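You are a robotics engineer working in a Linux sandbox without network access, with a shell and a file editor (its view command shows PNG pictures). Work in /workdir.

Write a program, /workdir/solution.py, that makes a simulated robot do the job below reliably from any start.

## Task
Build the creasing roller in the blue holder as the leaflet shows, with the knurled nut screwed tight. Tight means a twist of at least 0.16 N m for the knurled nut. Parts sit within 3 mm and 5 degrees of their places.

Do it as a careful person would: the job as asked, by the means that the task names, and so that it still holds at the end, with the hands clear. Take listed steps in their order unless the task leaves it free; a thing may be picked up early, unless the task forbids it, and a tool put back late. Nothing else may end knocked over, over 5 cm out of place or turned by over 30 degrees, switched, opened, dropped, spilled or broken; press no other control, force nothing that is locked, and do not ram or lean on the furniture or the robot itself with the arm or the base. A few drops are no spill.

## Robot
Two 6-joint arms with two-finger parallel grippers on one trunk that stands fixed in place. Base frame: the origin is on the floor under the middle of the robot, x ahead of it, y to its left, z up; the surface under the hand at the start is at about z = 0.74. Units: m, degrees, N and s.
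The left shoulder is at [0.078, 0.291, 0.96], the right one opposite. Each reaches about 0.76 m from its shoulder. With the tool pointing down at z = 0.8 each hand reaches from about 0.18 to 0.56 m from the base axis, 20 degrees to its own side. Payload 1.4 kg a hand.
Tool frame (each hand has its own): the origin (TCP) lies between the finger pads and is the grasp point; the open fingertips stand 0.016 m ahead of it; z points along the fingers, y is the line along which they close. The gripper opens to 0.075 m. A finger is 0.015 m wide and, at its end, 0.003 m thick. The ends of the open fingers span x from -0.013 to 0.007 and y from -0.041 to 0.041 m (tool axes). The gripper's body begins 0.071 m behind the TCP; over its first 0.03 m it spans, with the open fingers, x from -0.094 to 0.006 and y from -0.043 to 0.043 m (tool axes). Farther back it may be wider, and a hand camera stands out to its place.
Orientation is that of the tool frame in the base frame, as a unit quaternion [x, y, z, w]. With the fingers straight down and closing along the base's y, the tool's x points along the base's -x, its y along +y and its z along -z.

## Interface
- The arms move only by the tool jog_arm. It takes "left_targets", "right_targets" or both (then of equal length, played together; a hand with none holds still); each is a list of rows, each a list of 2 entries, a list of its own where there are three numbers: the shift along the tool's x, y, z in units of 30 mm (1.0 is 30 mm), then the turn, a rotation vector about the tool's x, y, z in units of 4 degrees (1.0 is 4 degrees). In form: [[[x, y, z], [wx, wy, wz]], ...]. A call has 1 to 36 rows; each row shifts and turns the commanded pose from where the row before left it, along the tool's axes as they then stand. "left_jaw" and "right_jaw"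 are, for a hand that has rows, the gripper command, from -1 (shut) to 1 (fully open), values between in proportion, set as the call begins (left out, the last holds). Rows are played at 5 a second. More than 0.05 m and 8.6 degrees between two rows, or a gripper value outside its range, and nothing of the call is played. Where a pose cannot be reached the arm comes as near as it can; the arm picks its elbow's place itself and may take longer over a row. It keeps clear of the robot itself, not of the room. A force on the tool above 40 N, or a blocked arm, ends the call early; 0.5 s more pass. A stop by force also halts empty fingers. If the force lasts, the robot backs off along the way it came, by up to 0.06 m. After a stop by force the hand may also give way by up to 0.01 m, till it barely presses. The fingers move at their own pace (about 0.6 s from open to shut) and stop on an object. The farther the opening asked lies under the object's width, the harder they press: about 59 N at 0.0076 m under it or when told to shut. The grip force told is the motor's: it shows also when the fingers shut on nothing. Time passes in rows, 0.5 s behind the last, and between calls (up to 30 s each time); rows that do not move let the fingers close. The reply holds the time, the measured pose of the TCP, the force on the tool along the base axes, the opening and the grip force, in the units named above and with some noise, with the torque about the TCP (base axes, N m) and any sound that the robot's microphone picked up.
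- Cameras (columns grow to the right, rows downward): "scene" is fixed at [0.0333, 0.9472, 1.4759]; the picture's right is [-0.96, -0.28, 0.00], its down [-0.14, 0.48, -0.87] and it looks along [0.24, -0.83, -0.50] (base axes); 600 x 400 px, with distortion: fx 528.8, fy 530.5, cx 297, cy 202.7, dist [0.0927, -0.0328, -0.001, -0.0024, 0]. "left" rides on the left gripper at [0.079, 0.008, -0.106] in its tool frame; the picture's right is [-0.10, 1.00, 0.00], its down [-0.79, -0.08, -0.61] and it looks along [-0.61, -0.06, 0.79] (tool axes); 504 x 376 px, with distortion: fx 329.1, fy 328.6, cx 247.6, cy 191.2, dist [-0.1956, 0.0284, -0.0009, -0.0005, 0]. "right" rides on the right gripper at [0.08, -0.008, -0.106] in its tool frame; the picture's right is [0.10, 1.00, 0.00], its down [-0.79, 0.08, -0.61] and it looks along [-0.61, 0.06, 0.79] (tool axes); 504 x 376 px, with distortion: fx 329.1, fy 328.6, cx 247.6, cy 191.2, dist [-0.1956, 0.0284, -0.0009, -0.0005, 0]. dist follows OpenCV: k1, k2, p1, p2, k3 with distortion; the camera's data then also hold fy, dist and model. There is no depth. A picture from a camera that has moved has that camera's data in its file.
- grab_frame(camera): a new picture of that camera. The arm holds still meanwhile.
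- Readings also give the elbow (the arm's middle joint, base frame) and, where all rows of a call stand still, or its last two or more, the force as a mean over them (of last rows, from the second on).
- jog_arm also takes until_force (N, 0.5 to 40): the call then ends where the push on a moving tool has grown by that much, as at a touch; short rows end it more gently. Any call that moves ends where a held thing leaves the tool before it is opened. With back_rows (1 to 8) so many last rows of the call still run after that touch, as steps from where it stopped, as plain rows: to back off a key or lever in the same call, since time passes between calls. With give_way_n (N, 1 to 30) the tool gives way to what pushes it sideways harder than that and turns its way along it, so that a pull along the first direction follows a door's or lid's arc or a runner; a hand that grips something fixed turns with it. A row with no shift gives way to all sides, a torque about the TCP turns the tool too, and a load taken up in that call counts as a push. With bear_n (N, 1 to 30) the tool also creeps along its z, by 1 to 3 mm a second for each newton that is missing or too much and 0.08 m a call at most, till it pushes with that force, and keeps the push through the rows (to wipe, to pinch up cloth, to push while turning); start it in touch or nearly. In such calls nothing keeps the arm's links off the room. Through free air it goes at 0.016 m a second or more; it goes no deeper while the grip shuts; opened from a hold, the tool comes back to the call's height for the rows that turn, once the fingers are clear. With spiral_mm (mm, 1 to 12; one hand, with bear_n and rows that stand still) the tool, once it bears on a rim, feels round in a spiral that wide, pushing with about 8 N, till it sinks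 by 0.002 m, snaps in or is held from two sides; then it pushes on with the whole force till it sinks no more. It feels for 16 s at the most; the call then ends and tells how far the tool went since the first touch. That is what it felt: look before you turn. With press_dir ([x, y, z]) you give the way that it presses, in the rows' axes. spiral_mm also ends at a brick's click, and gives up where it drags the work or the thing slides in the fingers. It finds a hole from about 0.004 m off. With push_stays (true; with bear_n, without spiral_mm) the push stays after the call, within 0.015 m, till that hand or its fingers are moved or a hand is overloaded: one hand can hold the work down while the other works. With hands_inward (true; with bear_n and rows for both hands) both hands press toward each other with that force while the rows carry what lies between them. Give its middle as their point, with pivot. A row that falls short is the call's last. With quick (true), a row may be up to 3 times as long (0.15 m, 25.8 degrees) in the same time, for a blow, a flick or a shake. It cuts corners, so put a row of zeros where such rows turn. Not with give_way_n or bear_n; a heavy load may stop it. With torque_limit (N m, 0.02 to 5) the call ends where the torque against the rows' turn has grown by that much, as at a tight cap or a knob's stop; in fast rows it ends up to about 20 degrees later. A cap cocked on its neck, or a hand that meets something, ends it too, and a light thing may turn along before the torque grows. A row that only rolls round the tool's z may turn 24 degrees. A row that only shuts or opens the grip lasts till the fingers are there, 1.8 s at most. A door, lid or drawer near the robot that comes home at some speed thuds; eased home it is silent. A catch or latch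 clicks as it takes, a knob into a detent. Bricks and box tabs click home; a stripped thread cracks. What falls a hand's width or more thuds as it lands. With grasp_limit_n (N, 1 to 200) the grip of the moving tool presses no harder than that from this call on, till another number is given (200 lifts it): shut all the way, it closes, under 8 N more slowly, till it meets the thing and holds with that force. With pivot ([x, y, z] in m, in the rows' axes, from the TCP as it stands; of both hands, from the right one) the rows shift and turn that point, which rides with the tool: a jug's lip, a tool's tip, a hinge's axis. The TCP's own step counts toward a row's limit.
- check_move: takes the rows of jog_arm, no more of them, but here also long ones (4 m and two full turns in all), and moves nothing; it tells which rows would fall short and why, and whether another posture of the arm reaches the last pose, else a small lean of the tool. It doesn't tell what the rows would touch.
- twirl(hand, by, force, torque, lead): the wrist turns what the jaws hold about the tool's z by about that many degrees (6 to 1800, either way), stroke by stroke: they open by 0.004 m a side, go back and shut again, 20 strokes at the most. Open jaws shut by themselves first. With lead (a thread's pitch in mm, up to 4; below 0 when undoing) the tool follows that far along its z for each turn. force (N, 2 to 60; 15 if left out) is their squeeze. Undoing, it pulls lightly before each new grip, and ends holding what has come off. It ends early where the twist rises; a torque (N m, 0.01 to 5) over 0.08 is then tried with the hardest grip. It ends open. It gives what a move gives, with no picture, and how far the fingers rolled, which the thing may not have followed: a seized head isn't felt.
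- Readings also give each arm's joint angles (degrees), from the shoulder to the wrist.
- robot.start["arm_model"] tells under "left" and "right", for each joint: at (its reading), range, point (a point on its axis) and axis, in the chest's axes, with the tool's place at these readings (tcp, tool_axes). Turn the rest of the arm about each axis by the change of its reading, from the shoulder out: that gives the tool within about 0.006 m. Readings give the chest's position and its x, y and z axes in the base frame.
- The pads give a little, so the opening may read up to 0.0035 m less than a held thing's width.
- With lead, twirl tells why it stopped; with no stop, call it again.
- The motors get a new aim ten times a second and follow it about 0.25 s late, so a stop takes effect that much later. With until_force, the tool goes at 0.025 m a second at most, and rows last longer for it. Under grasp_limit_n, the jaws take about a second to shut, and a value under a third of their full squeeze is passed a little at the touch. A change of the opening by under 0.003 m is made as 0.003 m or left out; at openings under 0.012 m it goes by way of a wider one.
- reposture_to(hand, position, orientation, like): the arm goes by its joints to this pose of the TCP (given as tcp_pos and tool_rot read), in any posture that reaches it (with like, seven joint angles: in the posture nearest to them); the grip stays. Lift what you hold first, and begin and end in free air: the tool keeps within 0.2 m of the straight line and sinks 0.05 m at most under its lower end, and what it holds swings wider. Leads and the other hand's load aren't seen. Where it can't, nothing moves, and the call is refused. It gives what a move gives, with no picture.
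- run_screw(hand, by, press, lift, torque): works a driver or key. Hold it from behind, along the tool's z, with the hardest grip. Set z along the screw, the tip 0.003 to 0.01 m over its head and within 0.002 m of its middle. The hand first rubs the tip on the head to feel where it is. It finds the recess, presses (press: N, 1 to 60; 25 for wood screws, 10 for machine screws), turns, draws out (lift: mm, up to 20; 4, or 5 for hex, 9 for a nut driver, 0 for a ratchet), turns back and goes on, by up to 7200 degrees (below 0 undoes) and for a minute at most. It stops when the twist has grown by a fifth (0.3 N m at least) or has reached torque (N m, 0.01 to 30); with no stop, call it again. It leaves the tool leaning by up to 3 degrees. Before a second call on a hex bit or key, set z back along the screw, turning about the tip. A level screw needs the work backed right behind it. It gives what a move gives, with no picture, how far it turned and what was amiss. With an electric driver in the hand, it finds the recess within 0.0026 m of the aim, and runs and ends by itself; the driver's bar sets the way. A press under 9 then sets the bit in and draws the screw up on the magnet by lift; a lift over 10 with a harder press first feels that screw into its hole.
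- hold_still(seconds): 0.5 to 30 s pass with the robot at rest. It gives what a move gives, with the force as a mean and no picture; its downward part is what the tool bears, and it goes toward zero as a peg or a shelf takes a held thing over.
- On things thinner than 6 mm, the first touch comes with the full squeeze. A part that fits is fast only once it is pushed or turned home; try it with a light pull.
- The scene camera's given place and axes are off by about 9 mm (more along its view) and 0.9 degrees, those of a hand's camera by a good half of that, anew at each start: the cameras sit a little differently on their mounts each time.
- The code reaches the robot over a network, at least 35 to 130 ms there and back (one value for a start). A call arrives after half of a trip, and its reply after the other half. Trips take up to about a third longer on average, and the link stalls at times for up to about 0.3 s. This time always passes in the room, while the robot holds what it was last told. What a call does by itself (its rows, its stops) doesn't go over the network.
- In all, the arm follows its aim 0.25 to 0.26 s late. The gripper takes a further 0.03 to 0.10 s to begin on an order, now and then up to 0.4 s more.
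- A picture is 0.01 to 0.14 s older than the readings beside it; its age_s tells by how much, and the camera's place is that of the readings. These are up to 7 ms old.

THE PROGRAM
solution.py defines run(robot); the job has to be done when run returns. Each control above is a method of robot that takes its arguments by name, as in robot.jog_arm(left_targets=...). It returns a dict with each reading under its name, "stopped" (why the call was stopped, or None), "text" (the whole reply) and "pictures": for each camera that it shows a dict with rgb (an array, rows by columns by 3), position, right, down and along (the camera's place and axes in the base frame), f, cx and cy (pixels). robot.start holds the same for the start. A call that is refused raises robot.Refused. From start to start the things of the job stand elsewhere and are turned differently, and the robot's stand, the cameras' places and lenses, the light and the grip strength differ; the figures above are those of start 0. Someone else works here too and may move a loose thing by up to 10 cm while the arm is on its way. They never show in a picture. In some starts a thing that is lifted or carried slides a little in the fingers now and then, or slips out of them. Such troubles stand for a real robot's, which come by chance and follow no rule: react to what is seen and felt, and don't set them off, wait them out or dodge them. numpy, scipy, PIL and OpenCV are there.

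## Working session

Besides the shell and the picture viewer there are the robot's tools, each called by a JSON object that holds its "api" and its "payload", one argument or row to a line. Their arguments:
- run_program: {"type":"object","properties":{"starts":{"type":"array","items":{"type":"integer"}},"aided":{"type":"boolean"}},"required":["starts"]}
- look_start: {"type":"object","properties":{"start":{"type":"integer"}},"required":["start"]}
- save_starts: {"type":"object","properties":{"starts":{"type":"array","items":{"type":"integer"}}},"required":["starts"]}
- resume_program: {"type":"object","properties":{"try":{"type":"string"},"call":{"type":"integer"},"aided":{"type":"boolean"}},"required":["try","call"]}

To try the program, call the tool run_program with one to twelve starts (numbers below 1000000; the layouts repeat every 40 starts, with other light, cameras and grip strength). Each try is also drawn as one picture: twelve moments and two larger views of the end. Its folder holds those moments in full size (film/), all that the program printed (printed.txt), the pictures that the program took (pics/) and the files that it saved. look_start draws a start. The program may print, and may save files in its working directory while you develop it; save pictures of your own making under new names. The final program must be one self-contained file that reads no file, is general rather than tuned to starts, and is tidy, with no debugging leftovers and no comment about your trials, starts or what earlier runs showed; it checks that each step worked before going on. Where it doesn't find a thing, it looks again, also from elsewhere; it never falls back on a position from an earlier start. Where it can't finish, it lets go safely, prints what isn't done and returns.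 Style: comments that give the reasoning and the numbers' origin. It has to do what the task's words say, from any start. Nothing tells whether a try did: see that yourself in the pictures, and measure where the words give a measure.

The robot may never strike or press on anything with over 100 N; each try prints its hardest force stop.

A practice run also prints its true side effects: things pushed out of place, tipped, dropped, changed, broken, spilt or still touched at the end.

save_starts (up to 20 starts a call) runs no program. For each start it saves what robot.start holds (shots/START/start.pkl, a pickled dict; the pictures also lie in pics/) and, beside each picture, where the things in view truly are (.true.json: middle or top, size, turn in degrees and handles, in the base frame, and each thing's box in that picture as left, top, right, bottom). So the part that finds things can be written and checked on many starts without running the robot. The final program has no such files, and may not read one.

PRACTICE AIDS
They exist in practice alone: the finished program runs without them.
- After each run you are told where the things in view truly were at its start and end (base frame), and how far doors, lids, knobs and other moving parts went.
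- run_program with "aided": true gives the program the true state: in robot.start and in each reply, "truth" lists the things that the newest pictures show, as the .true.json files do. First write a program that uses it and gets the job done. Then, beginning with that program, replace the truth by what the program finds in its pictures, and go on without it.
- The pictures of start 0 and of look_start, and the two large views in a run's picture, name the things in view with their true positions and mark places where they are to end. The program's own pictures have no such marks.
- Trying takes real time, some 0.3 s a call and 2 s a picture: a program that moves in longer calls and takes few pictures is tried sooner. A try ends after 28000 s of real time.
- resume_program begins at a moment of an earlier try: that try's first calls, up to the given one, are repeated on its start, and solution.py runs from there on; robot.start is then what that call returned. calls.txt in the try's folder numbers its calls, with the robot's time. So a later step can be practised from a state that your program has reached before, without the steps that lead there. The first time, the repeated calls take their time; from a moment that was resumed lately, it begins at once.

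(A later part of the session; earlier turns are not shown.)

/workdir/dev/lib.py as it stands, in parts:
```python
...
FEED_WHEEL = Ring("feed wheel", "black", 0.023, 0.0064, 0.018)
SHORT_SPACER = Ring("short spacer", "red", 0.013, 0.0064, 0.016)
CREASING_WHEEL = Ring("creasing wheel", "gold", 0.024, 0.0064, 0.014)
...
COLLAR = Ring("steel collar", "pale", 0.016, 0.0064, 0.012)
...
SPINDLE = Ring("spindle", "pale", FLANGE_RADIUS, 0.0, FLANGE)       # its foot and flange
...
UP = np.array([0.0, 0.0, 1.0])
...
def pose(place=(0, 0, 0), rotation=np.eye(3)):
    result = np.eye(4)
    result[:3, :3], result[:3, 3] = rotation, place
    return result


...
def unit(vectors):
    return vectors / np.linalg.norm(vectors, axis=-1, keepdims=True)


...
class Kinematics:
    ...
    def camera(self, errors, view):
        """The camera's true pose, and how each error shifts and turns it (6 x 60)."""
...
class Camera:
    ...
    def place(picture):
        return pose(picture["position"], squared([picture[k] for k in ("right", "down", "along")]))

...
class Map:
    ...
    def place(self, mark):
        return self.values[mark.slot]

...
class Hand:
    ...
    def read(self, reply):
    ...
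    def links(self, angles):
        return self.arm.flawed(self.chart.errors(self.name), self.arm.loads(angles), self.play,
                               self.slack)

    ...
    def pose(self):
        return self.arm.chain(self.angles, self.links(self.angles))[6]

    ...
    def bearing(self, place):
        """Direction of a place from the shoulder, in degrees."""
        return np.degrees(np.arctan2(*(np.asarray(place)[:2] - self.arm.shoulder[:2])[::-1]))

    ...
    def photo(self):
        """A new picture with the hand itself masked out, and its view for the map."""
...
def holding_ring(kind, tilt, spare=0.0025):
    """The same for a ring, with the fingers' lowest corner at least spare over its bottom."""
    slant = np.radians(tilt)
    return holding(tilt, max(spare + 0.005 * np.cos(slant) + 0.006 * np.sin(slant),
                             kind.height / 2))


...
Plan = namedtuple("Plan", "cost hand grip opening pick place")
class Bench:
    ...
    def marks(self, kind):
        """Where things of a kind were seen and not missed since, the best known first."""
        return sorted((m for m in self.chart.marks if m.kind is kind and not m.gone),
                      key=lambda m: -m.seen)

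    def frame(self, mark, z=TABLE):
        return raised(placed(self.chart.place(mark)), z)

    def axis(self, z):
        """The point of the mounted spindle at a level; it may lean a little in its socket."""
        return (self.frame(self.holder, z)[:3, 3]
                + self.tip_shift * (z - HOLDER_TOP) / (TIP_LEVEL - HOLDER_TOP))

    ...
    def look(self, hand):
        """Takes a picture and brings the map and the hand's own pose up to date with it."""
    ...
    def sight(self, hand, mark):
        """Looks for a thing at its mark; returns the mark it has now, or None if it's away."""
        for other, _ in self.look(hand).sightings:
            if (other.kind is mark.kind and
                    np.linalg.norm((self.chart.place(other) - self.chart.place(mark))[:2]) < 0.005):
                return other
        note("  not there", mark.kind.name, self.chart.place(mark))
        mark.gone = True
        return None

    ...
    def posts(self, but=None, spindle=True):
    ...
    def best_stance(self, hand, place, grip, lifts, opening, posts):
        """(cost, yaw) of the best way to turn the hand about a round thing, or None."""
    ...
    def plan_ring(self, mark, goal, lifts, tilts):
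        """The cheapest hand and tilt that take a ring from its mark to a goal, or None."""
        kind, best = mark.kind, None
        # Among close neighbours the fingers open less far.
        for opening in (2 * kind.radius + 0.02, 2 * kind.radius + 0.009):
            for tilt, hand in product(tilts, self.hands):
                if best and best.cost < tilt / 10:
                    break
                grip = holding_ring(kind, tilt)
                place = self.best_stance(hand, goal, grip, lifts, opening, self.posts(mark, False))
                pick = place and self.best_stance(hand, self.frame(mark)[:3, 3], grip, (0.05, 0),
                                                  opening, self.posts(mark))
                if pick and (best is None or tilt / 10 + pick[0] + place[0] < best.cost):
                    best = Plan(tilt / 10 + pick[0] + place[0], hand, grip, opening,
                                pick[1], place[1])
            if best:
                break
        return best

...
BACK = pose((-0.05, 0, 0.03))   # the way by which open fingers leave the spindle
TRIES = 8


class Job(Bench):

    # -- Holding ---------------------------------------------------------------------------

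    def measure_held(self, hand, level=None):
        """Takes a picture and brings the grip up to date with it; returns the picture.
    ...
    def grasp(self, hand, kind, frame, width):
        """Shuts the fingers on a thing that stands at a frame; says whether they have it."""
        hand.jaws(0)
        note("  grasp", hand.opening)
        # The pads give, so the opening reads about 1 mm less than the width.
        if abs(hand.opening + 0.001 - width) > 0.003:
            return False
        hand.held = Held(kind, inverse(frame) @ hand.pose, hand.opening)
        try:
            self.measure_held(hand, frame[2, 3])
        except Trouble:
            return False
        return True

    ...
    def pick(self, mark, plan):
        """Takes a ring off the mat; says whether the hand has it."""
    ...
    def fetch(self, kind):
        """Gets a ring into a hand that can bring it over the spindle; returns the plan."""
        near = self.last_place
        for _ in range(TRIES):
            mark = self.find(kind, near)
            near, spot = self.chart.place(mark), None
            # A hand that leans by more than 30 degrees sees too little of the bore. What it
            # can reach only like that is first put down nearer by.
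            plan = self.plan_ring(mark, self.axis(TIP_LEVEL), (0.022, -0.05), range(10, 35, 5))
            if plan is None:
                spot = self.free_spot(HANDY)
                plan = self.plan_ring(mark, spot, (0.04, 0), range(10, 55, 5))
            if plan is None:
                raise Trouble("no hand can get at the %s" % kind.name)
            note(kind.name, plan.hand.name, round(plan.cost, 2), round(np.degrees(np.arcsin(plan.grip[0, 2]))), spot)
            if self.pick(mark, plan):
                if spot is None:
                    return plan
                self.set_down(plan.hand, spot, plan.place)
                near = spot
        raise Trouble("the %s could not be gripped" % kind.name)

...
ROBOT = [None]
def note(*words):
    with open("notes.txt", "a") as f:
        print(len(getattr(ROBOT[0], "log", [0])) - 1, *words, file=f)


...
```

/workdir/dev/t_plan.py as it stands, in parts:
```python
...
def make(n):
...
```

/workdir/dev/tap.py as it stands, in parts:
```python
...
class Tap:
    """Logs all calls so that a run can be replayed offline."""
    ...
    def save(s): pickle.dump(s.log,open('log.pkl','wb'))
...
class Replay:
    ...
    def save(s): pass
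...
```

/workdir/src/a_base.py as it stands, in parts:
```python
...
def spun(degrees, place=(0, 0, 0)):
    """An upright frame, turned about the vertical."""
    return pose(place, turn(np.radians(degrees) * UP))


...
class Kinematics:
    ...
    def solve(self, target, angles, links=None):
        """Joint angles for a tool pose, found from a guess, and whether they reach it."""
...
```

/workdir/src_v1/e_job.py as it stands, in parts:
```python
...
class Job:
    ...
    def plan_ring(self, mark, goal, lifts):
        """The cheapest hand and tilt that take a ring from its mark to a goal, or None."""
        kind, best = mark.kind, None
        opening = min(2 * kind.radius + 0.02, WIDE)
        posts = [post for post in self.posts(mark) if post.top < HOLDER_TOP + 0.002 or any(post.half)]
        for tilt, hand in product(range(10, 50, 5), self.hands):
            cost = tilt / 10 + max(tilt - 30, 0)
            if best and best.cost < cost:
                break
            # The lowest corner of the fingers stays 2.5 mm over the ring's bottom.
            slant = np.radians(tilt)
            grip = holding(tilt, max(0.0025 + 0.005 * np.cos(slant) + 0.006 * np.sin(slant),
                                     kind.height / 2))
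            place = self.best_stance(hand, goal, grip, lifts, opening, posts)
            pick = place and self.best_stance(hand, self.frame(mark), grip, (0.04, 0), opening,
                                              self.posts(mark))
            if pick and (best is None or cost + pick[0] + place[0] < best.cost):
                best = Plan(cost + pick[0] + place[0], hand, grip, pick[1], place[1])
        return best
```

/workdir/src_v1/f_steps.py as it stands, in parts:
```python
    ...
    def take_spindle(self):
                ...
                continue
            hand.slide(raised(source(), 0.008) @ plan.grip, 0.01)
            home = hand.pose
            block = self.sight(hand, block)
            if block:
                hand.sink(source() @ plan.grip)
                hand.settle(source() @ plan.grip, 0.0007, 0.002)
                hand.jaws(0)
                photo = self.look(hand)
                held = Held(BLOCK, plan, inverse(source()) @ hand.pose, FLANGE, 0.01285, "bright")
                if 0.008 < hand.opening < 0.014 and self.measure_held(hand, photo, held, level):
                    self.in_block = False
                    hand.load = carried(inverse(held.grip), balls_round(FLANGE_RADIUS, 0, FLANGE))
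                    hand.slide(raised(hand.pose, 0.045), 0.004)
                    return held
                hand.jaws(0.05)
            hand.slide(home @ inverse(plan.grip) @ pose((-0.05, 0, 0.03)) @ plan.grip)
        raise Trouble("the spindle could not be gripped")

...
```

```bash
            raise Trouble("the nut turns without getting tight")
        hand.jaws(NUT_OPENING)
        hand.slide(raised(hand.pose, 0.03), 0.01)
        if not self.inspect(hand, NUT, seat):
            raise Trouble("the nut is stiff, but not down on the collar")

    def tighten(self, hand, poses):
        """Turns on in small steps; says whether the twist has passed 0.16 N m for sure."""
        twists = []
        for step in zip(poses, poses[1:]):
            hand.follow(step)
            twists.append(hand.reply[hand.name + "_ft_torque"][2])
            # The wrist's friction adds up to 0.1 N m to the reading.
            if min(twists[-2:]) > 0.45:
                break
        note("  twists", twists)
        return np.median(twists[-3:]) > 0.27

    def let_go(self):
        """Leaves nothing in the fingers, and both hands out of the way."""
        for hand in self.hands:
            if hand.held:
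                spot = self.free_spot(HANDY)
                self.set_down(hand, spot, hand.bearing(spot))
            elif hand.opening < WIDE - 0.002:
                hand.jaws(min(hand.opening + 0.012, WIDE))
            self.park(hand)


def run(robot):
    job = Job(robot)
    steps = [("look the bench over", job.survey),
             ("put the spindle into the holder", job.mount_spindle),
             *[("put the %s on" % kind.name, partial(job.stack, kind)) for kind in (*STACK, NUT)],
             ("screw the nut tight", job.screw_nut),
             ("take the hands away", job.let_go)]
    for number, (name, step) in enumerate(steps):
        try:
            step()
            mark_step(job, number)
        except (Trouble, robot.Refused) as trouble:
            print("Could not %s: %s." % (name, trouble))
            print("Not done: %s." % "; ".join(name for name, _ in steps[number:]))
            try:
                job.let_go()
            except (Trouble, robot.Refused) as trouble:
                print("Could not take the hands away: %s." % trouble)
            return
    print("The creasing roller is built and its nut is tight.")
EOF
cat > src/z_dev.py <<'EOF'


# DEV ONLY
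NOTES = []
ROBOT = [None]


def note(*words):
    with open("notes.txt", "a") as f:
        print(len(getattr(ROBOT[0], "log", [0])) - 1, *words, file=f)


def truth(job, name):
    name = {"spindle": "steel spindle"}.get(name, name)
    return [(t["centre"], t["tilt"], t["yaw"]) for t in getattr(ROBOT[0], "truth", None) or [] if t["name"] == name]


def mark_step(job, number):
    import pickle
    robot = job.hands[0].robot
    for h in job.hands:
        h.robot = None
    pickle.dump(job, open("job_%d.pkl" % number, "wb"))
    for h in job.hands:
        h.robot = robot
    note("checkpoint", number, robot.log[-1][2].get("clock"))
EOF
sed -i 's/^from itertools import product/from functools import partial\nfrom itertools import product/' src/a_base.py
dev/build.sh
cat > dev/t_plan.py <<'EOF'
import sys,time; sys.path.insert(0,'/workdir/dev')
from lib import *
import pickle
L=pickle.load(open('/workdir/dev/layouts.pkl','rb'))
K={k.name:k for k in STACK+(NUT,BLOCK)}
class R: pass
def make(n):
    r=R(); r.start=pickle.load(open(f'/workdir/shots/{n}/start.pkl','rb')); J=Job(r)
    def add(kind,x,y,a):
        m=Mark(kind,len(J.chart.values)); J.chart.marks.append(m); J.chart.values=np.append(J.chart.values,(x,y,a)); m.seen=1; return m
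    J.holder=add(HOLDER,*L[n]['holder'],0)
    for t in L[n]['things']:
        if t['name'] in K: add(K[t['name']],*t['centre'][:2],np.radians((t['yaw']+45)%90-45))
    J.front=((0.0,),(0.68,))
    xs,ys=np.arange(0.15,0.9,0.005),np.arange(-.6,.6,0.005)
    J.mat=(np.stack(np.broadcast_arrays(xs[:,None],ys[None],TABLE),-1),np.full((len(xs),len(ys)),0.1))
    return J
if __name__=='__main__':
  for n in map(int,sys.argv[1:]):
    J=make(n); t0=time.time(); out=[]
    tl=lambda g: round(np.degrees(np.arcsin(g[0,2])))
    if J.marks(BLOCK):
        p=J.plan_spindle(J.marks(BLOCK)[0]); out.append('sp %s%d'%(p.hand.name[0],tl(p.grip)) if p else 'sp NONE')
    J.in_block=False; J.built=[(0.024,0.87),(0.006,TIP_LEVEL)]
    for kind in STACK+(NUT,):
        if not J.marks(kind): out.append('?'); continue
        m=J.marks(kind)[0]
        p=J.plan_ring(m,J.axis(TIP_LEVEL),(0.022,-0.05),range(10,35,5))
        if p: out.append('%s%d'%(p.hand.name[0],tl(p.grip)))
        else:
            spot=J.free_spot(HANDY); p=J.plan_ring(m,spot,(0.04,0),range(10,55,5))
            out.append('RELAY %s%d %s'%(p.hand.name[0],tl(p.grip),spot[:2].round(2)) if p else 'NONE')
        m.gone=True
    h,g,a,b=J.plan_strokes()
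    print(n,L[n]['holder'].round(2),*out,'| nut',h.name[0],tl(g),round(a-b),'%.0fs'%(time.time()-t0),flush=True)
EOF
cd /tmp; (python3 /workdir/dev/t_plan.py $(seq 0 19) > /tmp/p1.txt 2>&1 &) ; python3 /workdir/dev/t_plan.py $(seq 20 39) > /tmp/p2.txt 2>&1; sleep 20; cat /tmp/p1.txt /tmp/p2.txt
```

```text
0 [ 0.39 -0.01] sp l15 r10 r15 l10 l10 r10 r10 l10 | nut l 10 180 8s
1 [ 0.48 -0.  ] sp l15 l20 r20 r20 l20 RELAY r40 [0.31 0.  ] l30 l20 | nut r 25 132 17s
2 [0.49 0.09] sp l15 l15 l15 l30 l15 l20 l30 l15 | nut l 15 156 12s
3 [ 0.37 -0.04] sp l15 r10 r10 l10 r10 l10 r10 r10 | nut l 10 180 8s
4 [0.43 0.1 ] sp l15 l10 r25 r25 l10 l20 r25 l10 | nut l 10 180 12s
5 [ 0.38 -0.  ] sp l15 r10 l10 r10 r10 l10 r10 r10 | nut l 10 180 8s
6 [0.43 0.07] sp l15 r30 r25 l15 r30 l15 l10 l10 | nut l 10 180 12s
7 [0.37 0.01] sp l15 l15 r10 r10 r10 RELAY l50 [0.27 0.05] l30 l10 | nut l 10 180 13s
8 [ 0.38 -0.04] sp l15 r10 l10 l10 r10 r10 l10 r10 | nut l 10 180 7s
9 [ 0.43 -0.03] sp l15 l15 r10 r10 r10 r10 r10 r10 | nut r 10 180 8s
10 [ 0.48 -0.05] sp l25 r15 r15 r15 r15 r15 RELAY l35 [0.31 0.  ] r15 | nut r 20 156 15s
11 [0.43 0.13] sp l15 l10 l10 l25 l10 r30 l15 l25 | nut l 10 180 7s
12 [0.39 0.01] sp l15 l10 r10 r10 l10 r10 r10 r10 | nut l 10 180 4s
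13 [ 0.39 -0.1 ] r10 RELAY l50 [0.31 0.  ] r10 r15 r10 r10 r10 | nut r 10 180 10s
14 [0.43 0.07] sp l15 RELAY l40 [0.28 0.04] l10 r20 l10 r25 l10 l20 | nut l 10 180 15s
15 [0.49 0.07] sp l15 l15 l15 RELAY r35 [0.27 0.05] l25 l25 l15 l15 | nut l 20 144 13s
16 [0.4  0.08] sp l15 l10 r20 l10 l10 l10 l10 r25 | nut l 10 180 7s
17 [0.47 0.05] sp l25 l15 r25 r25 l15 l20 r25 l30 | nut l 15 156 10s
18 [0.38 0.  ] sp l15 l10 r10 r15 l10 l10 RELAY r50 [ 0.28 -0.05] r10 | nut l 10 180 8s
19 [0.43 0.11] sp l15 l10 l10 l10 l20 l10 r30 l30 | nut l 10 180 5s
20 [ 0.5  -0.06] sp l25 RELAY l35 [0.31 0.  ] r15 r20 r20 r20 r15 r20 | nut r 25 144 16s
21 [ 0.39 -0.05] sp l15 r10 r10 r10 r10 l15 r15 r10 | nut r 10 180 8s
22 [0.42 0.05] sp l15 l10 l10 r20 l10 l10 l10 l15 | nut l 10 180 8s
23 [ 0.48 -0.03] sp l25 l25 r20 r20 r30 RELAY l40 [0.31 0.  ] r20 r20 | nut r 25 144 13s
24 [0.37 0.01] sp l15 l10 RELAY l35 [ 0.27 -0.03] RELAY l40 [ 0.27 -0.03] r10 r10 r10 r10 | nut l 10 180 15s
25 [0.46 0.01] sp l15 l15 l15 l15 l15 l15 r20 l20 | nut l 25 156 6s
26 [ 0.38 -0.  ] sp l15 r10 r10 l10 l10 r10 l10 r10 | nut l 10 180 4s
27 [0.39 0.  ] sp l15 l10 r10 RELAY r50 [ 0.28 -0.01] r10 r10 r10 l10 | nut l 10 180 12s
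28 [ 0.47 -0.03] sp l25 r15 r20 r15 l30 r15 r15 r15 | nut r 20 144 11s
29 [ 0.39 -0.01] sp l15 l10 r10 r20 l10 r10 l10 l15 | nut l 10 180 7s
30 [0.42 0.12] sp l15 l10 l10 l10 l10 l10 l10 l20 | nut l 10 180 8s
31 [0.45 0.01] sp l15 r15 r15 r15 r20 r15 r15 r15 | nut l 15 144 7s
32 [0.37 0.01] sp l15 r15 l10 r10 r10 l10 l10 r10 | nut l 10 180 9s
33 [0.38 0.04] sp l15 l10 r10 r10 l10 r10 l10 l10 | nut l 10 180 9s
34 [0.44 0.03] sp l15 l10 r30 r20 l20 l10 l10 r20 | nut l 10 180 8s
35 [ 0.44 -0.07] sp r25 r15 r10 r10 r10 r25 r10 r25 | nut r 10 180 7s
36 [ 0.44 -0.11] sp r15 r10 r15 r10 r30 r10 r10 r10 | nut r 10 180 10s
37 [ 0.44 -0.06] sp l25 r30 r10 r15 l25 r10 r15 r10 | nut r 10 180 11s
38 [0.47 0.04] sp l15 l15 l15 r25 l15 r30 RELAY r35 [0.31 0.  ] l15 | nut l 20 156 15s
39 [0.45 0.02] sp l15 l15 l15 r20 l15 r20 l15 r30 | nut l 15 156 7s
```

```bash
cd /tmp; cat > /tmp/t.py <<'EOF'
import sys; sys.path.insert(0,'/workdir/dev')
from t_plan import *
np.set_printoptions(precision=1,suppress=True,linewidth=170)
for n,kind in ((7,CREASING_WHEEL),(13,SHORT_SPACER),(18,COLLAR),(27,CREASING_WHEEL),(1,CREASING_WHEEL)):
    J=make(n)
    for m in J.marks(kind):
        p=J.frame(m)[:3,3]; h=min(J.hands,key=lambda h:np.linalg.norm(h.arm.shoulder[:2]-p[:2]))
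        d=np.linalg.norm(h.arm.shoulder[:2]-p[:2])
        if d<0.58: continue
        print(n,kind.name,p*100,round(d,3),np.degrees(h.arm.low),np.degrees(h.arm.high))
        for tilt in (25,30,35,40,45,50):
            g=holding_ring(kind,tilt); row=[]
            for lift in (0,0.02,0.05):
                a,ok=h.arm.solve(spun(h.bearing(p),p+lift*UP)@g,h.arm.zero,h.links(h.arm.zero)); row.append(round(np.degrees(a[2])) if ok else None)
            print('  ',tilt,row)
EOF
python3 /tmp/t.py
```

```text
1 creasing wheel [64.5 -2.4 74. ] 0.647 [-148.  -88.    2.  -88.    2. -118.] [173. 118. 175.  88. 178. 118.]
   25 [None, None, None]
   30 [None, None, None]
   35 [None, None, None]
   40 [43, 43, 40]
   45 [57, 56, 55]
   50 [66, 66, 66]
```

```bash
cd /tmp; cat > /tmp/t.py <<'EOF'
import sys; sys.path.insert(0,'/workdir/dev')
from t_plan import *
np.set_printoptions(precision=1,suppress=True,linewidth=170)
for n,kind in ((7,CREASING_WHEEL),(13,SHORT_SPACER),(18,COLLAR),(27,CREASING_WHEEL),(24,SHORT_SPACER),(24,CREASING_WHEEL),(14,FEED_WHEEL)):
    J=make(n); J.in_block=False
    print(n,'holder',J.axis(0.74)*100,[(m.kind.name[:6],J.frame(m)[:2,3]*100) for m in J.chart.marks[1:]])
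    for m in J.marks(kind):
        p=J.frame(m)[:3,3]; h=min(J.hands,key=lambda h:np.linalg.norm(h.arm.shoulder[:2]-p[:2]))
        d=np.linalg.norm(h.arm.shoulder[:2]-p[:2])
        print(n,kind.name,p*100,round(d,3))
        for hh in J.hands: print('   ',hh.name,[(t,J.best_stance(hh,p,holding_ring(kind,t),(0.05,0),2*kind.radius+0.02,J.posts(m)) is not None) for t in range(10,55,5)])
EOF
python3 /tmp/t.py
```

```text
7 holder [37.3  1.2 74. ] [('feed w', array([55.2,  7.2])), ('short ', array([ 47.7, -13.5])), ('creasi', array([30.8, -9.5])), ('long s', array([49.8, -6.3])), ('creasi', array([ 20.6, -23.1])), ('steel ', array([30.8, -1.5])), ('knurle', array([24.4, -9.6])), ('spindl', array([33.5, 13.3]))]
7 creasing wheel [30.8 -9.5 74. ] 0.322
    left [(10, True), (15, True), (20, True), (25, True), (30, True), (35, True), (40, True), (45, True), (50, True)]
    right [(10, True), (15, True), (20, True), (25, True), (30, True), (35, True), (40, True), (45, True), (50, True)]
7 creasing wheel [ 20.6 -23.1  74. ] 0.161
    left [(10, False), (15, False), (20, False), (25, False), (30, False), (35, False), (40, False), (45, False), (50, True)]
    right [(10, False), (15, False), (20, False), (25, False), (30, False), (35, False), (40, False), (45, False), (50, False)]
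13 holder [ 39.2 -10.4  74. ] [('feed w', array([ 50.2, -15.9])), ('short ', array([ 21.3, -10.9])), ('creasi', array([ 44.3, -36.1])), ('long s', array([37.4, 13.1])), ('creasi', array([ 42.6, -20.5])), ('steel ', array([ 33.9, -18.5])), ('knurle', array([45.9,  1.9]))]
13 short spacer [ 21.3 -10.9  74. ] 0.245
    left [(10, False), (15, False), (20, False), (25, False), (30, False), (35, True), (40, True), (45, True), (50, True)]
    right [(10, False), (15, False), (20, False), (25, False), (30, False), (35, False), (40, False), (45, True), (50, True)]
18 holder [37.7  0.2 74. ] [('feed w', array([33.1, 16.6])), ('short ', array([ 55.9, -15.2])), ('creasi', array([51.7, -0.9])), ('long s', array([36.5, 24.3])), ('creasi', array([48.9,  6.7])), ('steel ', array([20.4, -0.6])), ('knurle', array([30.5,  4.9])), ('spindl', array([45.7, 14.7]))]
18 steel collar [20.4 -0.6 74. ] 0.327
    left [(10, False), (15, False), (20, False), (25, False), (30, False), (35, False), (40, False), (45, False), (50, True)]
    right [(10, False), (15, False), (20, False), (25, False), (30, False), (35, False), (40, False), (45, True), (50, True)]
27 holder [39.2  0.1 74. ] [('feed w', array([30.2, -5.9])), ('short ', array([30.7,  1.2])), ('creasi', array([20.6, 22.3])), ('long s', array([32.8,  7.2])), ('creasi', array([ 39.7, -17. ])), ('steel ', array([ 50.3, -11.3])), ('knurle', array([34.4, 19.9])), ('spindl', array([46.8, 14.8]))]
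27 creasing wheel [20.6 22.3 74. ] 0.165
    left [(10, False), (15, False), (20, False), (25, False), (30, False), (35, False), (40, False), (45, False), (50, False)]
    right [(10, False), (15, False), (20, False), (25, False), (30, False), (35, False), (40, False), (45, True), (50, True)]
27 creasing wheel [ 39.7 -17.   74. ] 0.361
    left [(10, False), (15, False), (20, False), (25, True), (30, True), (35, True), (40, True), (45, True), (50, True)]
    right [(10, True), (15, True), (20, True), (25, True), (30, True), (35, True), (40, True), (45, True), (50, True)]
24 holder [36.7  1.5 74. ] [('feed w', array([30.6, 27.1])), ('short ', array([32.8,  6.2])), ('creasi', array([ 21.3, -11.8])), ('long s', array([37.9, -9.7])), ('creasi', array([ 39.4, -19.4])), ('steel ', array([44.3, -9.6])), ('knurle', array([26.5, 15.7])), ('spindl', array([37.5, 15.4]))]
24 short spacer [32.8  6.2 74. ] 0.358
    left [(10, True), (15, True), (20, True), (25, True), (30, True), (35, True), (40, True), (45, False), (50, False)]
    right [(10, True), (15, True), (20, True), (25, True), (30, True), (35, True), (40, True), (45, True), (50, True)]
24 holder [36.7  1.5 74. ] [('feed w', array([30.6, 27.1])), ('short ', array([32.8,  6.2])), ('creasi', array([ 21.3, -11.8])), ('long s', array([37.9, -9.7])), ('creasi', array([ 39.4, -19.4])), ('steel ', array([44.3, -9.6])), ('knurle', array([26.5, 15.7])), ('spindl', array([37.5, 15.4]))]
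24 creasing wheel [ 21.3 -11.8  74. ] 0.238
    left [(10, False), (15, False), (20, False), (25, False), (30, False), (35, True), (40, True), (45, False), (50, False)]
    right [(10, False), (15, False), (20, False), (25, False), (30, False), (35, False), (40, False), (45, False), (50, False)]
24 creasing wheel [ 39.4 -19.4  74. ] 0.35
    left [(10, False), (15, False), (20, False), (25, False), (30, True), (35, True), (40, True), (45, True), (50, True)]
    right [(10, True), (15, True), (20, True), (25, True), (30, True), (35, True), (40, True), (45, True), (50, True)]
14 holder [42.6  7.3 74. ] [('feed w', array([37.1,  9.4])), ('short ', array([32.2, -1.7])), ('creasi', array([ 49.6, -11.2])), ('long s', array([44.3, 23. ])), ('creasi', array([56.3, -0.1])), ('steel ', array([44.2, 17.2])), ('knurle', array([ 41.7, -11.7])), ('spindl', array([56.2, 16.4]))]
14 feed wheel [37.1  9.4 74. ] 0.373
    left [(10, True), (15, True), (20, True), (25, True), (30, True), (35, True), (40, True), (45, True), (50, True)]
    right [(10, True), (15, True), (20, True), (25, True), (30, True), (35, True), (40, True), (45, True), (50, True)]
```

```bash
cd /workdir; cat > dev/ed.py <<'EOF'
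def sub(path, old, new, count=1):
    path='/workdir/src/'+path
    s=open(path).read()
    assert s.count(old)>=1,(path,old)
    open(path,'w').write(s.replace(old,new,count))
def between(path, a, b, new):
    path='/workdir/src/'+path
    s=open(path).read(); i=s.index(a); j=s.index(b,i) if b else len(s)
    open(path,'w').write(s[:i]+new+s[j:])
EOF
python3 - <<'EOF'
import sys; sys.path.insert(0,'/workdir/dev')
from ed import *
e,f='e_job.py','f_steps.py'
sub(e,"slant = np.radians(tilt)\n    return holding","slant = np.radians(abs(tilt))\n    return holding")
sub(e,'''                if best and best.cost < tilt / 10:
                    break
                grip = holding_ring(kind, tilt)
''','''                grip, cost = holding_ring(kind, tilt), abs(tilt - 10) / 10
                if best and best.cost < cost:
                    continue
''')
sub(e,'''tilt / 10 + pick[0] + place[0] < best.cost):
                    best = Plan(tilt / 10 + pick[0] + place[0], hand, grip, opening,
                                pick[1], place[1])''','''cost + pick[0] + place[0] < best.cost):
                    best = Plan(cost + pick[0] + place[0], hand, grip, opening, pick[1], place[1])''')
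sub(e,'''        for other, _ in self.look(hand).sightings:
''','''        photo = self.look(hand)
        for other, _ in photo.sightings:
''')
sub(e,'''        note("  not there"''','''        # From less than 33 degrees up a bore hardly shows; only bare mat would tell then.
        if not mark.gone and unit(photo.camera.pose - self.frame(mark))[2, 3] < 0:
            return mark
        note("  not there"''')
sub(e,"unit(photo.camera.pose - self.frame(mark))[2, 3] < 0:","unit((photo.camera.pose - self.frame(mark))[:3, 3])[2] < 0.55:")
sub(f,"range(10, 35, 5))","DIRECT_TILTS)")
sub(f,"range(10, 55, 5))","ALL_TILTS)")
sub(f,"TRIES = 8\n",'''TRIES = 8
# A hand that leans by more than 30 degrees sees too little of the bore in its fingers to aim
# it. A ring that needs such a lean, or one toward the robot, is first put down elsewhere.
DIRECT_TILTS = (10, 15, 20, 0, 25, 30)
ALL_TILTS = (10, 0, 20, -10, 30, 35, -20, 40, 45, 50)
''')
sub(f,'''            # A hand that leans by more than 30 degrees sees too little of the bore. What it
            # can reach only like that is first put down nearer by.
''','')
sub(f,'''        try:
            self.measure_held(hand, frame[2, 3])
''','''        try:
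            if kind is SPINDLE or frame[2, :3] @ hand.pose[:3, 2] < -np.cos(np.radians(33)):
                self.measure_held(hand, frame[2, 3])
''')
EOF
dev/build.sh; sed -i 's/range(10,35,5)/DIRECT_TILTS/; s/range(10,55,5)/ALL_TILTS/' dev/t_plan.py; cd /tmp; python3 /workdir/dev/t_plan.py 7 13 18 27 24 14 15 10
cat > /workdir/dev/main.py <<'EOF'
import sys; sys.path.insert(0,'/workdir/dev')
import lib
from tap import *
def run(robot):
    robot=Tap(robot); lib.ROBOT[0]=robot
    try: lib.run(robot)
    finally: robot.save()
EOF
cp /workdir/dev/main.py /workdir/solution.py
```

```text
7 [0.37 0.01] sp l15 l15 r10 r10 r10 RELAY r-10 [0.27 0.05] l0 l10 | nut l 10 180 6s
13 [ 0.39 -0.1 ] r10 RELAY r-10 [0.31 0.  ] r10 r15 r10 r10 r10 | nut r 10 180 5s
18 [0.38 0.  ] sp l15 l10 r10 r15 l10 l10 RELAY l-10 [ 0.28 -0.05] r10 | nut l 10 180 6s
27 [0.39 0.  ] sp l15 l10 r10 RELAY l-20 [ 0.28 -0.01] r10 r10 r10 l10 | nut l 10 180 5s
24 [0.37 0.01] sp l15 l10 r0 RELAY l-10 [ 0.27 -0.03] r10 r10 r10 r10 | nut l 10 180 7s
14 [0.43 0.07] sp l15 RELAY l40 [0.28 0.04] l10 r20 l10 r25 l10 l20 | nut l 10 180 8s
15 [0.49 0.07] sp l15 l15 l15 RELAY r35 [0.27 0.05] l25 l25 l15 l15 | nut l 20 144 9s
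10 [ 0.48 -0.05] sp l25 r15 r15 r15 r15 r15 RELAY l35 [0.31 0.  ] r15 | nut r 20 156 13s
```

{"api": "run_program", "payload": {
  "starts": [1,7,10,20],
  "aided": true
}}

```text
start 1: the program ran to its end; ended at 656 s after 411 calls; force stops 0; side effects: none; picture: runs/023_start1/film.png
truly, at the start (base frame, m): steel spindle middle [0.402, 0.168, 0.824], turned -86.0 degrees; feed wheel middle [0.506, 0.25, 0.749], turned 68.0 degrees; short spacer middle [0.546, -0.07, 0.748], turned -156.0 degrees; creasing wheel middle [0.416, -0.106, 0.747], turned -75.0 degrees; long spacer middle [0.536, 0.094, 0.756], turned 58.0 degrees; creasing wheel middle [0.645, -0.024, 0.747], turned -140.0 degrees; steel collar middle [0.456, 0.082, 0.746], turned -6.0 degrees; knurled nut middle [0.401, 0.09, 0.747], turned -148.0 degrees; spindle block middle [0.402, 0.168, 0.755], turned -86.0 degrees; gusset envelope right flap middle [0.449, 0.381, 0.741], turned to -0.0 degrees (shut 90.0, open 0.0); gusset envelope right gusset middle [0.449, 0.41, 0.741], turned to -0.0 degrees (shut 90.0, open 0.0); gusset envelope bottom flap middle [0.333, 0.5, 0.741], turned to 0.0 degrees (shut 90.0, open 0.0); gusset envelope bottom gusset middle [0.381, 0.5, 0.741], turned to 0.0 degrees (shut 90.0, open 0.0)
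truly, at the end (base frame, m): steel spindle middle [0.487, 0.0, 0.828], turned -90.0 degrees; feed wheel middle [0.487, -0.001, 0.789], turned 39.0 degrees; short spacer middle [0.488, 0.0, 0.806], turned -162.0 degrees; creasing wheel middle [0.487, 0.0, 0.821], turned -61.0 degrees; long spacer middle [0.487, 0.0, 0.858], turned 46.0 degrees; creasing wheel middle [0.487, 0.0, 0.835], turned -131.0 degrees; steel collar middle [0.456, 0.082, 0.746], turned -6.0 degrees; knurled nut middle [0.401, 0.09, 0.747], turned -148.0 degrees; gusset envelope bottom flap middle [0.333, 0.5, 0.741], turned to 0.0 degrees (shut 90.0, open 0.0); gusset envelope bottom gusset middle [0.381, 0.5, 0.741], turned to 0.0 degrees (shut 90.0, open 0.0); gusset envelope right flap middle [0.449, 0.381, 0.741], turned to -0.0 degrees (shut 90.0, open 0.0); gusset envelope right gusset middle [0.449, 0.41, 0.741], turned to -0.0 degrees (shut 90.0, open 0.0); gusset envelope middle [0.449, 0.5, 0.741], turned -90.0 degrees; spindle block middle [0.399, 0.169, 0.755], turned -86.0 degrees; gusset envelope left gusset middle [0.449, 0.59, 0.741], turned to -0.0 degrees (shut 90.0, open 0.0); gusset envelope top gusset middle [0.519, 0.5, 0.741], turned to 0.0 degrees (shut 90.0, open 0.0)
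truly, parts that move: gusset envelope right flap turns from 90 (shut) to 0 (open) degrees: -0 at the start, -0 to -0 on the way, -0 at the end; gusset envelope right gusset turns from 90 (shut) to 0 (open) degrees: -0 at the start, -0 to -0 on the way, -0 at the end; gusset envelope bottom flap turns from 90 (shut) to 0 (open) degrees: 0 at the start, 0 to 0 on the way, 0 at the end; gusset envelope bottom gusset turns from 90 (shut) to 0 (open) degrees: 0 at the start, 0 to 0 on the way, 0 at the end; gusset envelope top gusset turns from 90 (shut) to 0 (open) degrees: 0 at the start, 0 to 0 on the way, 0 at the end; gusset envelope top flap turns from 90 (shut) to 0 (open) degrees: 0 at the start, 0 to 0 on the way, 0 at the end; gusset envelope left gusset turns from 90 (shut) to 0 (open) degrees: -0 at the start, -0 to -0 on the way, -0 at the end; gusset envelope tab turns from 90 (shut) to 0 (open) degrees: 0 at the start, 0 to 0 on the way, 0 at the end
Could not put the creasing wheel on: the creasing wheel is nowhere to be seen.
Not done: put the creasing wheel on; put the steel collar on; put the knurled nut on; screw the nut tight; take the hands away.

start 7: the program ran to its end; ended at 199 s after 132 calls; force stops 0; side effects: none; picture: runs/023_start7/film.png
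truly, at the start (base frame, m): steel spindle middle [0.335, 0.133, 0.824], turned -108.0 degrees; feed wheel middle [0.552, 0.072, 0.749], turned -149.0 degrees; short spacer middle [0.477, -0.135, 0.748], turned -80.0 degrees; creasing wheel middle [0.308, -0.095, 0.747], turned 164.0 degrees; long spacer middle [0.498, -0.063, 0.756], turned 84.0 degrees; creasing wheel middle [0.206, -0.231, 0.747], turned -52.0 degrees; steel collar middle [0.308, -0.015, 0.746], turned 39.0 degrees; knurled nut middle [0.244, -0.096, 0.747], turned 1.0 degrees; spindle block middle [0.335, 0.133, 0.755], turned -108.0 degrees; gusset envelope right flap middle [0.349, 0.381, 0.741], turned to -0.0 degrees (shut 90.0, open 0.0); gusset envelope right gusset middle [0.349, 0.41, 0.741], turned to -0.0 degrees (shut 90.0, open 0.0); gusset envelope bottom gusset middle [0.281, 0.5, 0.741], turned to 0.0 degrees (shut 90.0, open 0.0); gusset envelope middle [0.349, 0.5, 0.741], turned -90.0 degrees; gusset envelope top gusset middle [0.419, 0.5, 0.741], turned to 0.0 degrees (shut 90.0, open 0.0)
truly, at the end (base frame, m): steel spindle middle [0.335, 0.133, 0.824], turned -108.0 degrees; feed wheel middle [0.552, 0.072, 0.749], turned -149.0 degrees; short spacer middle [0.477, -0.135, 0.748], turned -80.0 degrees; creasing wheel middle [0.308, -0.095, 0.747], turned 164.0 degrees; long spacer middle [0.498, -0.063, 0.756], turned 84.0 degrees; creasing wheel middle [0.206, -0.231, 0.747], turned -52.0 degrees; steel collar middle [0.308, -0.015, 0.746], turned 39.0 degrees; knurled nut middle [0.244, -0.096, 0.747], turned 1.0 degrees; spindle block middle [0.335, 0.133, 0.755], turned -108.0 degrees
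truly, parts that move: gusset envelope right flap turns from 90 (shut) to 0 (open) degrees: -0 at the start, -0 to -0 on the way, -0 at the end; gusset envelope right gusset turns from 90 (shut) to 0 (open) degrees: -0 at the start, -0 to -0 on the way, -0 at the end; gusset envelope bottom gusset turns from 90 (shut) to 0 (open) degrees: 0 at the start, 0 to 0 on the way, 0 at the end; gusset envelope top gusset turns from 90 (shut) to 0 (open) degrees: 0 at the start, 0 to 0 on the way, 0 at the end; gusset envelope top flap turns from 90 (shut) to 0 (open) degrees: 0 at the start, 0 to 0 on the way, 0 at the end; gusset envelope tab turns from 90 (shut) to 0 (open) degrees: 0 at the start, 0 to 0 on the way, 0 at the end; gusset envelope left gusset turns from 90 (shut) to 0 (open) degrees: -0 at the start, -0 to -0 on the way, -0 at the end; gusset envelope left flap turns from 90 (shut) to 0 (open) degrees: -0 at the start, -0 to -0 on the way, -0 at the end
Could not put the spindle into the holder: the spindle could not be gripped.
Not done: put the spindle into the holder; put the feed wheel on; put the short spacer on; put the creasing wheel on; put the long spacer on; put the creasing wheel on; put the steel collar on; put the knurled nut on; screw the nut tight; take the hands away.

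start 10: the program ran to its end; ended at 603 s after 383 calls; force stops 0; side effects: none; picture: runs/023_start10/film.png
truly, at the start (base frame, m): steel spindle middle [0.484, 0.119, 0.824], turned -73.0 degrees; feed wheel middle [0.36, -0.06, 0.749], turned -162.0 degrees; short spacer middle [0.354, -0.129, 0.748], turned 91.0 degrees; creasing wheel middle [0.565, -0.168, 0.747], turned 149.0 degrees; long spacer middle [0.341, 0.04, 0.756], turned 63.0 degrees; creasing wheel middle [0.407, -0.195, 0.747], turned 137.0 degrees; steel collar middle [0.608, 0.005, 0.746], turned -112.0 degrees; knurled nut middle [0.321, -0.261, 0.747], turned -32.0 degrees; spindle block middle [0.484, 0.119, 0.755], turned -73.0 degrees; gusset envelope right flap middle [0.449, 0.331, 0.741], turned to -0.0 degrees (shut 90.0, open 0.0); gusset envelope right gusset middle [0.449, 0.36, 0.741], turned to -0.0 degrees (shut 90.0, open 0.0); gusset envelope bottom flap middle [0.333, 0.45, 0.741], turned to 0.0 degrees (shut 90.0, open 0.0); gusset envelope bottom gusset middle [0.381, 0.45, 0.741], turned to 0.0 degrees (shut 90.0, open 0.0); gusset envelope middle [0.449, 0.45, 0.741], turned -90.0 degrees
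truly, at the end (base frame, m): steel spindle middle [0.487, -0.05, 0.828], turned -90.0 degrees; feed wheel middle [0.487, -0.05, 0.789], turned -170.0 degrees; short spacer middle [0.487, -0.05, 0.806], turned 77.0 degrees; creasing wheel middle [0.487, -0.05, 0.821], turned 165.0 degrees; long spacer middle [0.487, -0.05, 0.858], turned 42.0 degrees; creasing wheel middle [0.488, -0.05, 0.835], turned 151.0 degrees; steel collar middle [0.608, 0.005, 0.746], turned -112.0 degrees; knurled nut middle [0.321, -0.261, 0.747], turned -32.0 degrees; gusset envelope bottom flap middle [0.333, 0.45, 0.741], turned to 0.0 degrees (shut 90.0, open 0.0); gusset envelope right gusset middle [0.449, 0.36, 0.741], turned to -0.0 degrees (shut 90.0, open 0.0); gusset envelope right flap middle [0.449, 0.331, 0.741], turned to -0.0 degrees (shut 90.0, open 0.0); gusset envelope middle [0.449, 0.45, 0.741], turned -90.0 degrees; gusset envelope top gusset middle [0.519, 0.45, 0.741], turned to 0.0 degrees (shut 90.0, open 0.0); gusset envelope top flap middle [0.555, 0.45, 0.741], turned to 0.0 degrees (shut 90.0, open 0.0); spindle block middle [0.478, 0.122, 0.755], turned -73.0 degrees; gusset envelope tab middle [0.592, 0.45, 0.741], turned to 0.0 degrees (shut 90.0, open 0.0)
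truly, parts that move: gusset envelope right flap turns from 90 (shut) to 0 (open) degrees: -0 at the start, -0 to -0 on the way, -0 at the end; gusset envelope right gusset turns from 90 (shut) to 0 (open) degrees: -0 at the start, -0 to -0 on the way, -0 at the end; gusset envelope bottom flap turns from 90 (shut) to 0 (open) degrees: 0 at the start, 0 to 0 on the way, 0 at the end; gusset envelope bottom gusset turns from 90 (shut) to 0 (open) degrees: 0 at the start, 0 to 0 on the way, 0 at the end; gusset envelope top gusset turns from 90 (shut) to 0 (open) degrees: 0 at the start, 0 to 0 on the way, 0 at the end; gusset envelope top flap turns from 90 (shut) to 0 (open) degrees: 0 at the start, 0 to 0 on the way, 0 at the end; gusset envelope tab turns from 90 (shut) to 0 (open) degrees: 0 at the start, 0 to 0 on the way, 0 at the end; gusset envelope left gusset turns from 90 (shut) to 0 (open) degrees: -0 at the start, -0 to -0 on the way, -0 at the end
Could not put the long spacer on: the long spacer is nowhere to be seen.
Not done: put the long spacer on; put the creasing wheel on; put the steel collar on; put the knurled nut on; screw the nut tight; take the hands away.

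start 20: the program ran to its end; ended at 389 s after 213 calls; force stops 0; side effects: none; picture: runs/023_start20/film.png
truly, at the start (base frame, m): steel spindle middle [0.554, 0.139, 0.824], turned -128.0 degrees; feed wheel middle [0.593, -0.013, 0.749], turned -32.0 degrees; short spacer middle [0.486, -0.24, 0.748], turned 53.0 degrees; creasing wheel middle [0.411, -0.111, 0.747], turned -89.0 degrees; long spacer middle [0.326, 0.117, 0.756], turned 139.0 degrees; creasing wheel middle [0.588, -0.117, 0.747], turned -144.0 degrees; steel collar middle [0.462, -0.358, 0.746], turned 175.0 degrees; knurled nut middle [0.453, 0.097, 0.747], turned 166.0 degrees; spindle block middle [0.554, 0.139, 0.755], turned -128.0 degrees; gusset envelope right flap middle [0.449, 0.331, 0.741], turned to -0.0 degrees (shut 90.0, open 0.0); gusset envelope right gusset middle [0.449, 0.36, 0.741], turned to -0.0 degrees (shut 90.0, open 0.0); gusset envelope bottom flap middle [0.333, 0.45, 0.741], turned to 0.0 degrees (shut 90.0, open 0.0); gusset envelope bottom gusset middle [0.381, 0.45, 0.741], turned to 0.0 degrees (shut 90.0, open 0.0); gusset envelope middle [0.449, 0.45, 0.741], turned -90.0 degrees; leaflet middle [0.763, -0.113, 0.873], turned -95.0 degrees
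truly, at the end (base frame, m): steel spindle middle [0.487, -0.05, 0.828], turned -180.0 degrees; feed wheel middle [0.487, -0.05, 0.789], turned -44.0 degrees; short spacer middle [0.486, -0.24, 0.748], turned 53.0 degrees; creasing wheel middle [0.411, -0.111, 0.747], turned -89.0 degrees; long spacer middle [0.326, 0.117, 0.756], turned 139.0 degrees; creasing wheel middle [0.588, -0.117, 0.747], turned -144.0 degrees; steel collar middle [0.462, -0.358, 0.746], turned 175.0 degrees; knurled nut middle [0.453, 0.097, 0.747], turned 166.0 degrees; gusset envelope bottom flap middle [0.333, 0.45, 0.741], turned to 0.0 degrees (shut 90.0, open 0.0); gusset envelope bottom gusset middle [0.381, 0.45, 0.741], turned to 0.0 degrees (shut 90.0, open 0.0); gusset envelope right gusset middle [0.449, 0.36, 0.741], turned to -0.0 degrees (shut 90.0, open 0.0); gusset envelope right flap middle [0.449, 0.331, 0.741], turned to -0.0 degrees (shut 90.0, open 0.0); gusset envelope middle [0.449, 0.45, 0.741], turned -90.0 degrees; gusset envelope left gusset middle [0.449, 0.54, 0.741], turned to -0.0 degrees (shut 90.0, open 0.0); gusset envelope left flap middle [0.449, 0.569, 0.741], turned to -0.0 degrees (shut 90.0, open 0.0); gusset envelope top gusset middle [0.519, 0.45, 0.741], turned to 0.0 degrees (shut 90.0, open 0.0)
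truly, parts that move: gusset envelope right flap turns from 90 (shut) to 0 (open) degrees: -0 at the start, -0 to -0 on the way, -0 at the end; gusset envelope right gusset turns from 90 (shut) to 0 (open) degrees: -0 at the start, -0 to -0 on the way, -0 at the end; gusset envelope bottom flap turns from 90 (shut) to 0 (open) degrees: 0 at the start, 0 to 0 on the way, 0 at the end; gusset envelope bottom gusset turns from 90 (shut) to 0 (open) degrees: 0 at the start, 0 to 0 on the way, 0 at the end; gusset envelope top gusset turns from 90 (shut) to 0 (open) degrees: 0 at the start, 0 to 0 on the way, 0 at the end; gusset envelope top flap turns from 90 (shut) to 0 (open) degrees: 0 at the start, 0 to 0 on the way, 0 at the end; gusset envelope tab turns from 90 (shut) to 0 (open) degrees: 0 at the start, 0 to 0 on the way, 0 at the end; gusset envelope left gusset turns from 90 (shut) to 0 (open) degrees: -0 at the start, -0 to -0 on the way, -0 at the end
Could not put the feed wheel on: the feed wheel is nowhere to be seen.
Not done: put the feed wheel on; put the short spacer on; put the creasing wheel on; put the long spacer on; put the creasing wheel on; put the steel collar on; put the knurled nut on; screw the nut tight; take the hands away.
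```

```bash
cd /workdir; grep -hE "sits|^[0-9]+ [a-z]" runs/023_start{1,10,20}/notes.txt | cut -c1-200; echo; head -20 runs/023_start7/notes.txt | cut -c1-220
```

```text
30 checkpoint 0 None
30 spindle left 1.03 15
65   sits spindle [ 0.27 -0.2  12.84] 0.9 0.9583333333333334 [([0.487, 0.0, 0.828], 0, -90.0)]
65 checkpoint 1 None
65 feed wheel left 1.02 20 None
101   sits feed wheel [-1.11  1.   22.7 ] 0.85 0.7916666666666666 [([0.487, -0.001, 0.789], 0, 39.0)]
101 checkpoint 2 None
101 short spacer right 1.55 25 None
150   sits short spacer [ 0.38 -0.71 12.93] 0.9 0.7916666666666666 [([0.488, 0.0, 0.806], 0, -162.0)]
150 checkpoint 3 None
150 creasing wheel right 3.41 40 [0.31 0.   0.74]
172 creasing wheel left 1.02 20 None
230   sits creasing wheel [-0.01  0.84 21.82] 0.8 0.7916666666666666 [([0.487, 0.0, 0.821], 0, -61.0), ([0.312, 0.003, 0.747], 0, -115.0)]
232   sits creasing wheel [-0.27  1.05 21.72] 0.8 0.75 [([0.487, 0.0, 0.821], 0, -61.0), ([0.312, 0.003, 0.747], 0, -115.0)]
234   sits creasing wheel [-0.44  0.24 21.71] 0.875 0.7916666666666666 [([0.487, 0.0, 0.821], 0, -61.0), ([0.312, 0.003, 0.747], 0, -115.0)]
236   sits creasing wheel [ 0.43  0.85 21.86] 0.85 0.75 [([0.487, 0.0, 0.821], 0, -61.0), ([0.312, 0.003, 0.747], 0, -115.0)]
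236 creasing wheel right 1.0 20 None
277   sits creasing wheel [ 0.73 -0.79 23.23] 0.6 1.0 [([0.487, 0.0, 0.821], 0, -61.0), ([0.487, 0.0, 0.835], 0, -131.0)]
277 checkpoint 4 None
277 long spacer left 1.52 25 None
321   sits long spacer [ 1.76 -1.94 13.54] 0.6 1.0 [([0.487, 0.0, 0.858], 0, 46.0)]
321 checkpoint 5 None
30 checkpoint 0 None
30 spindle left 1.67 25
63   sits spindle [ 0.12 -0.17 12.8 ] 0.925 0.875 [([0.487, -0.05, 0.828], 0, -90.0)]
63 checkpoint 1 None
63 feed wheel right 0.5 15 None
100   sits feed wheel [-1.33 -1.69 22.73] 0.825 0.75 [([0.487, -0.051, 0.789], 0, -170.0)]
100 checkpoint 2 None
100 short spacer right 0.5 15 None
103 short spacer right 1.56 25 None
147   sits short spacer [ 0.16 -0.2  13.01] 0.8 0.7916666666666666 [([0.487, -0.05, 0.806], 0, 77.0)]
147 checkpoint 3 None
147 creasing wheel right 0.5 15 None
186   sits creasing wheel [-1.06 -0.82 21.72] 0.825 0.7916666666666666 [([0.487, -0.05, 0.821], 0, 165.0), ([0.407, -0.195, 0.747], 0, 137.0)]
188   sits creasing wheel [-1.09 -0.76 21.78] 0.8 0.7916666666666666 [([0.487, -0.05, 0.821], 0, 165.0), ([0.407, -0.195, 0.747], 0, 137.0)]
190   sits creasing wheel [-0.24 -1.18 21.79] 0.975 0.7916666666666666 [([0.487, -0.05, 0.821], 0, 165.0), ([0.407, -0.195, 0.747], 0, 137.0)]
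192   sits creasing wheel [-1.75  0.26 21.59] 0.725 0.7916666666666666 [([0.487, -0.05, 0.821], 0, 165.0), ([0.407, -0.195, 0.747], 0, 137.0)]
192 creasing wheel right 0.5 15 None
236   sits creasing wheel [-0.19 -0.87 22.63] 0.675 1.0 [([0.487, -0.05, 0.821], 0, 165.0), ([0.487, -0.05, 0.835], 0, 151.0)]
238   sits creasing wheel [-1.71 -1.28 21.33] 0.6 0.9583333333333334 [([0.487, -0.05, 0.821], 0, 165.0), ([0.487, -0.05, 0.835], 0, 151.0)]
240   sits creasing wheel [ 1.1   0.05 23.65] 0.575 1.0 [([0.487, -0.05, 0.821], 0, 165.0), ([0.487, -0.05, 0.835], 0, 151.0)]
240 checkpoint 4 None
240 long spacer right 1.0 20 None
281   sits long spacer [-0.91 -0.82 13.37] 0.5 0.5416666666666666 [([0.487, -0.05, 0.858], 0, 42.0)]
283   sits long spacer [ 2.92  1.7  13.62] 0.5 0.875 [([0.487, -0.05, 0.858], 0, 42.0)]
285   sits long spacer [ 1.13  2.52 14.09] 0.45 0.625 [([0.487, -0.05, 0.858], 0, 42.0)]
287   sits long spacer [ 3.32 -0.28 13.67] 0.525 1.0 [([0.487, -0.05, 0.858], 0, 42.0)]
30 checkpoint 0 None
30 spindle left 1.77 25
63   sits spindle [ 0.11 -0.11 12.83] 0.85 1.0 [([0.487, -0.05, 0.828], 0, -180.0)]
63 checkpoint 1 None
63 feed wheel right 1.91 25 None
67 feed wheel right 2.7 35 [0.31 0.   0.74]
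70 feed wheel right 2.04 30 None
117   sits feed wheel [ 3.05  2.28 23.37] 0.275 0.8333333333333334 [([0.487, -0.05, 0.789], 0, -44.0)]
119   sits feed wheel [ 2.18  2.4  22.79] 0.425 0.8333333333333334 [([0.487, -0.05, 0.789], 0, -44.0)]
121   sits feed wheel [ 5.19  0.2  23.42] 0.575 0.75 [([0.487, -0.05, 0.789], 0, -44.0)]
123   sits feed wheel [ 4.42 -1.78 22.94] 0.75 0.875 [([0.487, -0.05, 0.789], 0, -44.0)]

30 checkpoint 0 None
30 spindle left 1.09 15
42   grasp 0.011
43   held? [11.5  14.09 14.05] 0.325 [([0.335, 0.133, 0.824], 0, -108.0)]
45 spindle left 1.09 15
54   grasp 0.011
55   held? [ 9.05 10.29 12.65] 0.275 [([0.334, 0.133, 0.824], 1, -108.0)]
57 spindle left 1.09 15
67   grasp 0.011
68   held? [13.13 12.83 13.55] 0.325 [([0.334, 0.132, 0.824], 1, -107.0)]
70 spindle left 1.09 15
79   grasp 0.011
80   held? [ 5.46 13.36 14.17] 0.3 [([0.335, 0.133, 0.824], 0, -108.0)]
82 spindle left 1.09 15
91   grasp 0.011
92   held? [11.18 14.15 14.33] 0.275 [([0.335, 0.133, 0.824], 0, -108.0)]
94 spindle left 1.09 15
103   grasp 0.011
104   held? [ 7.34  8.53 11.81] 0.25 [([0.335, 0.133, 0.824], 0, -108.0)]
106 spindle left 1.09 15
```

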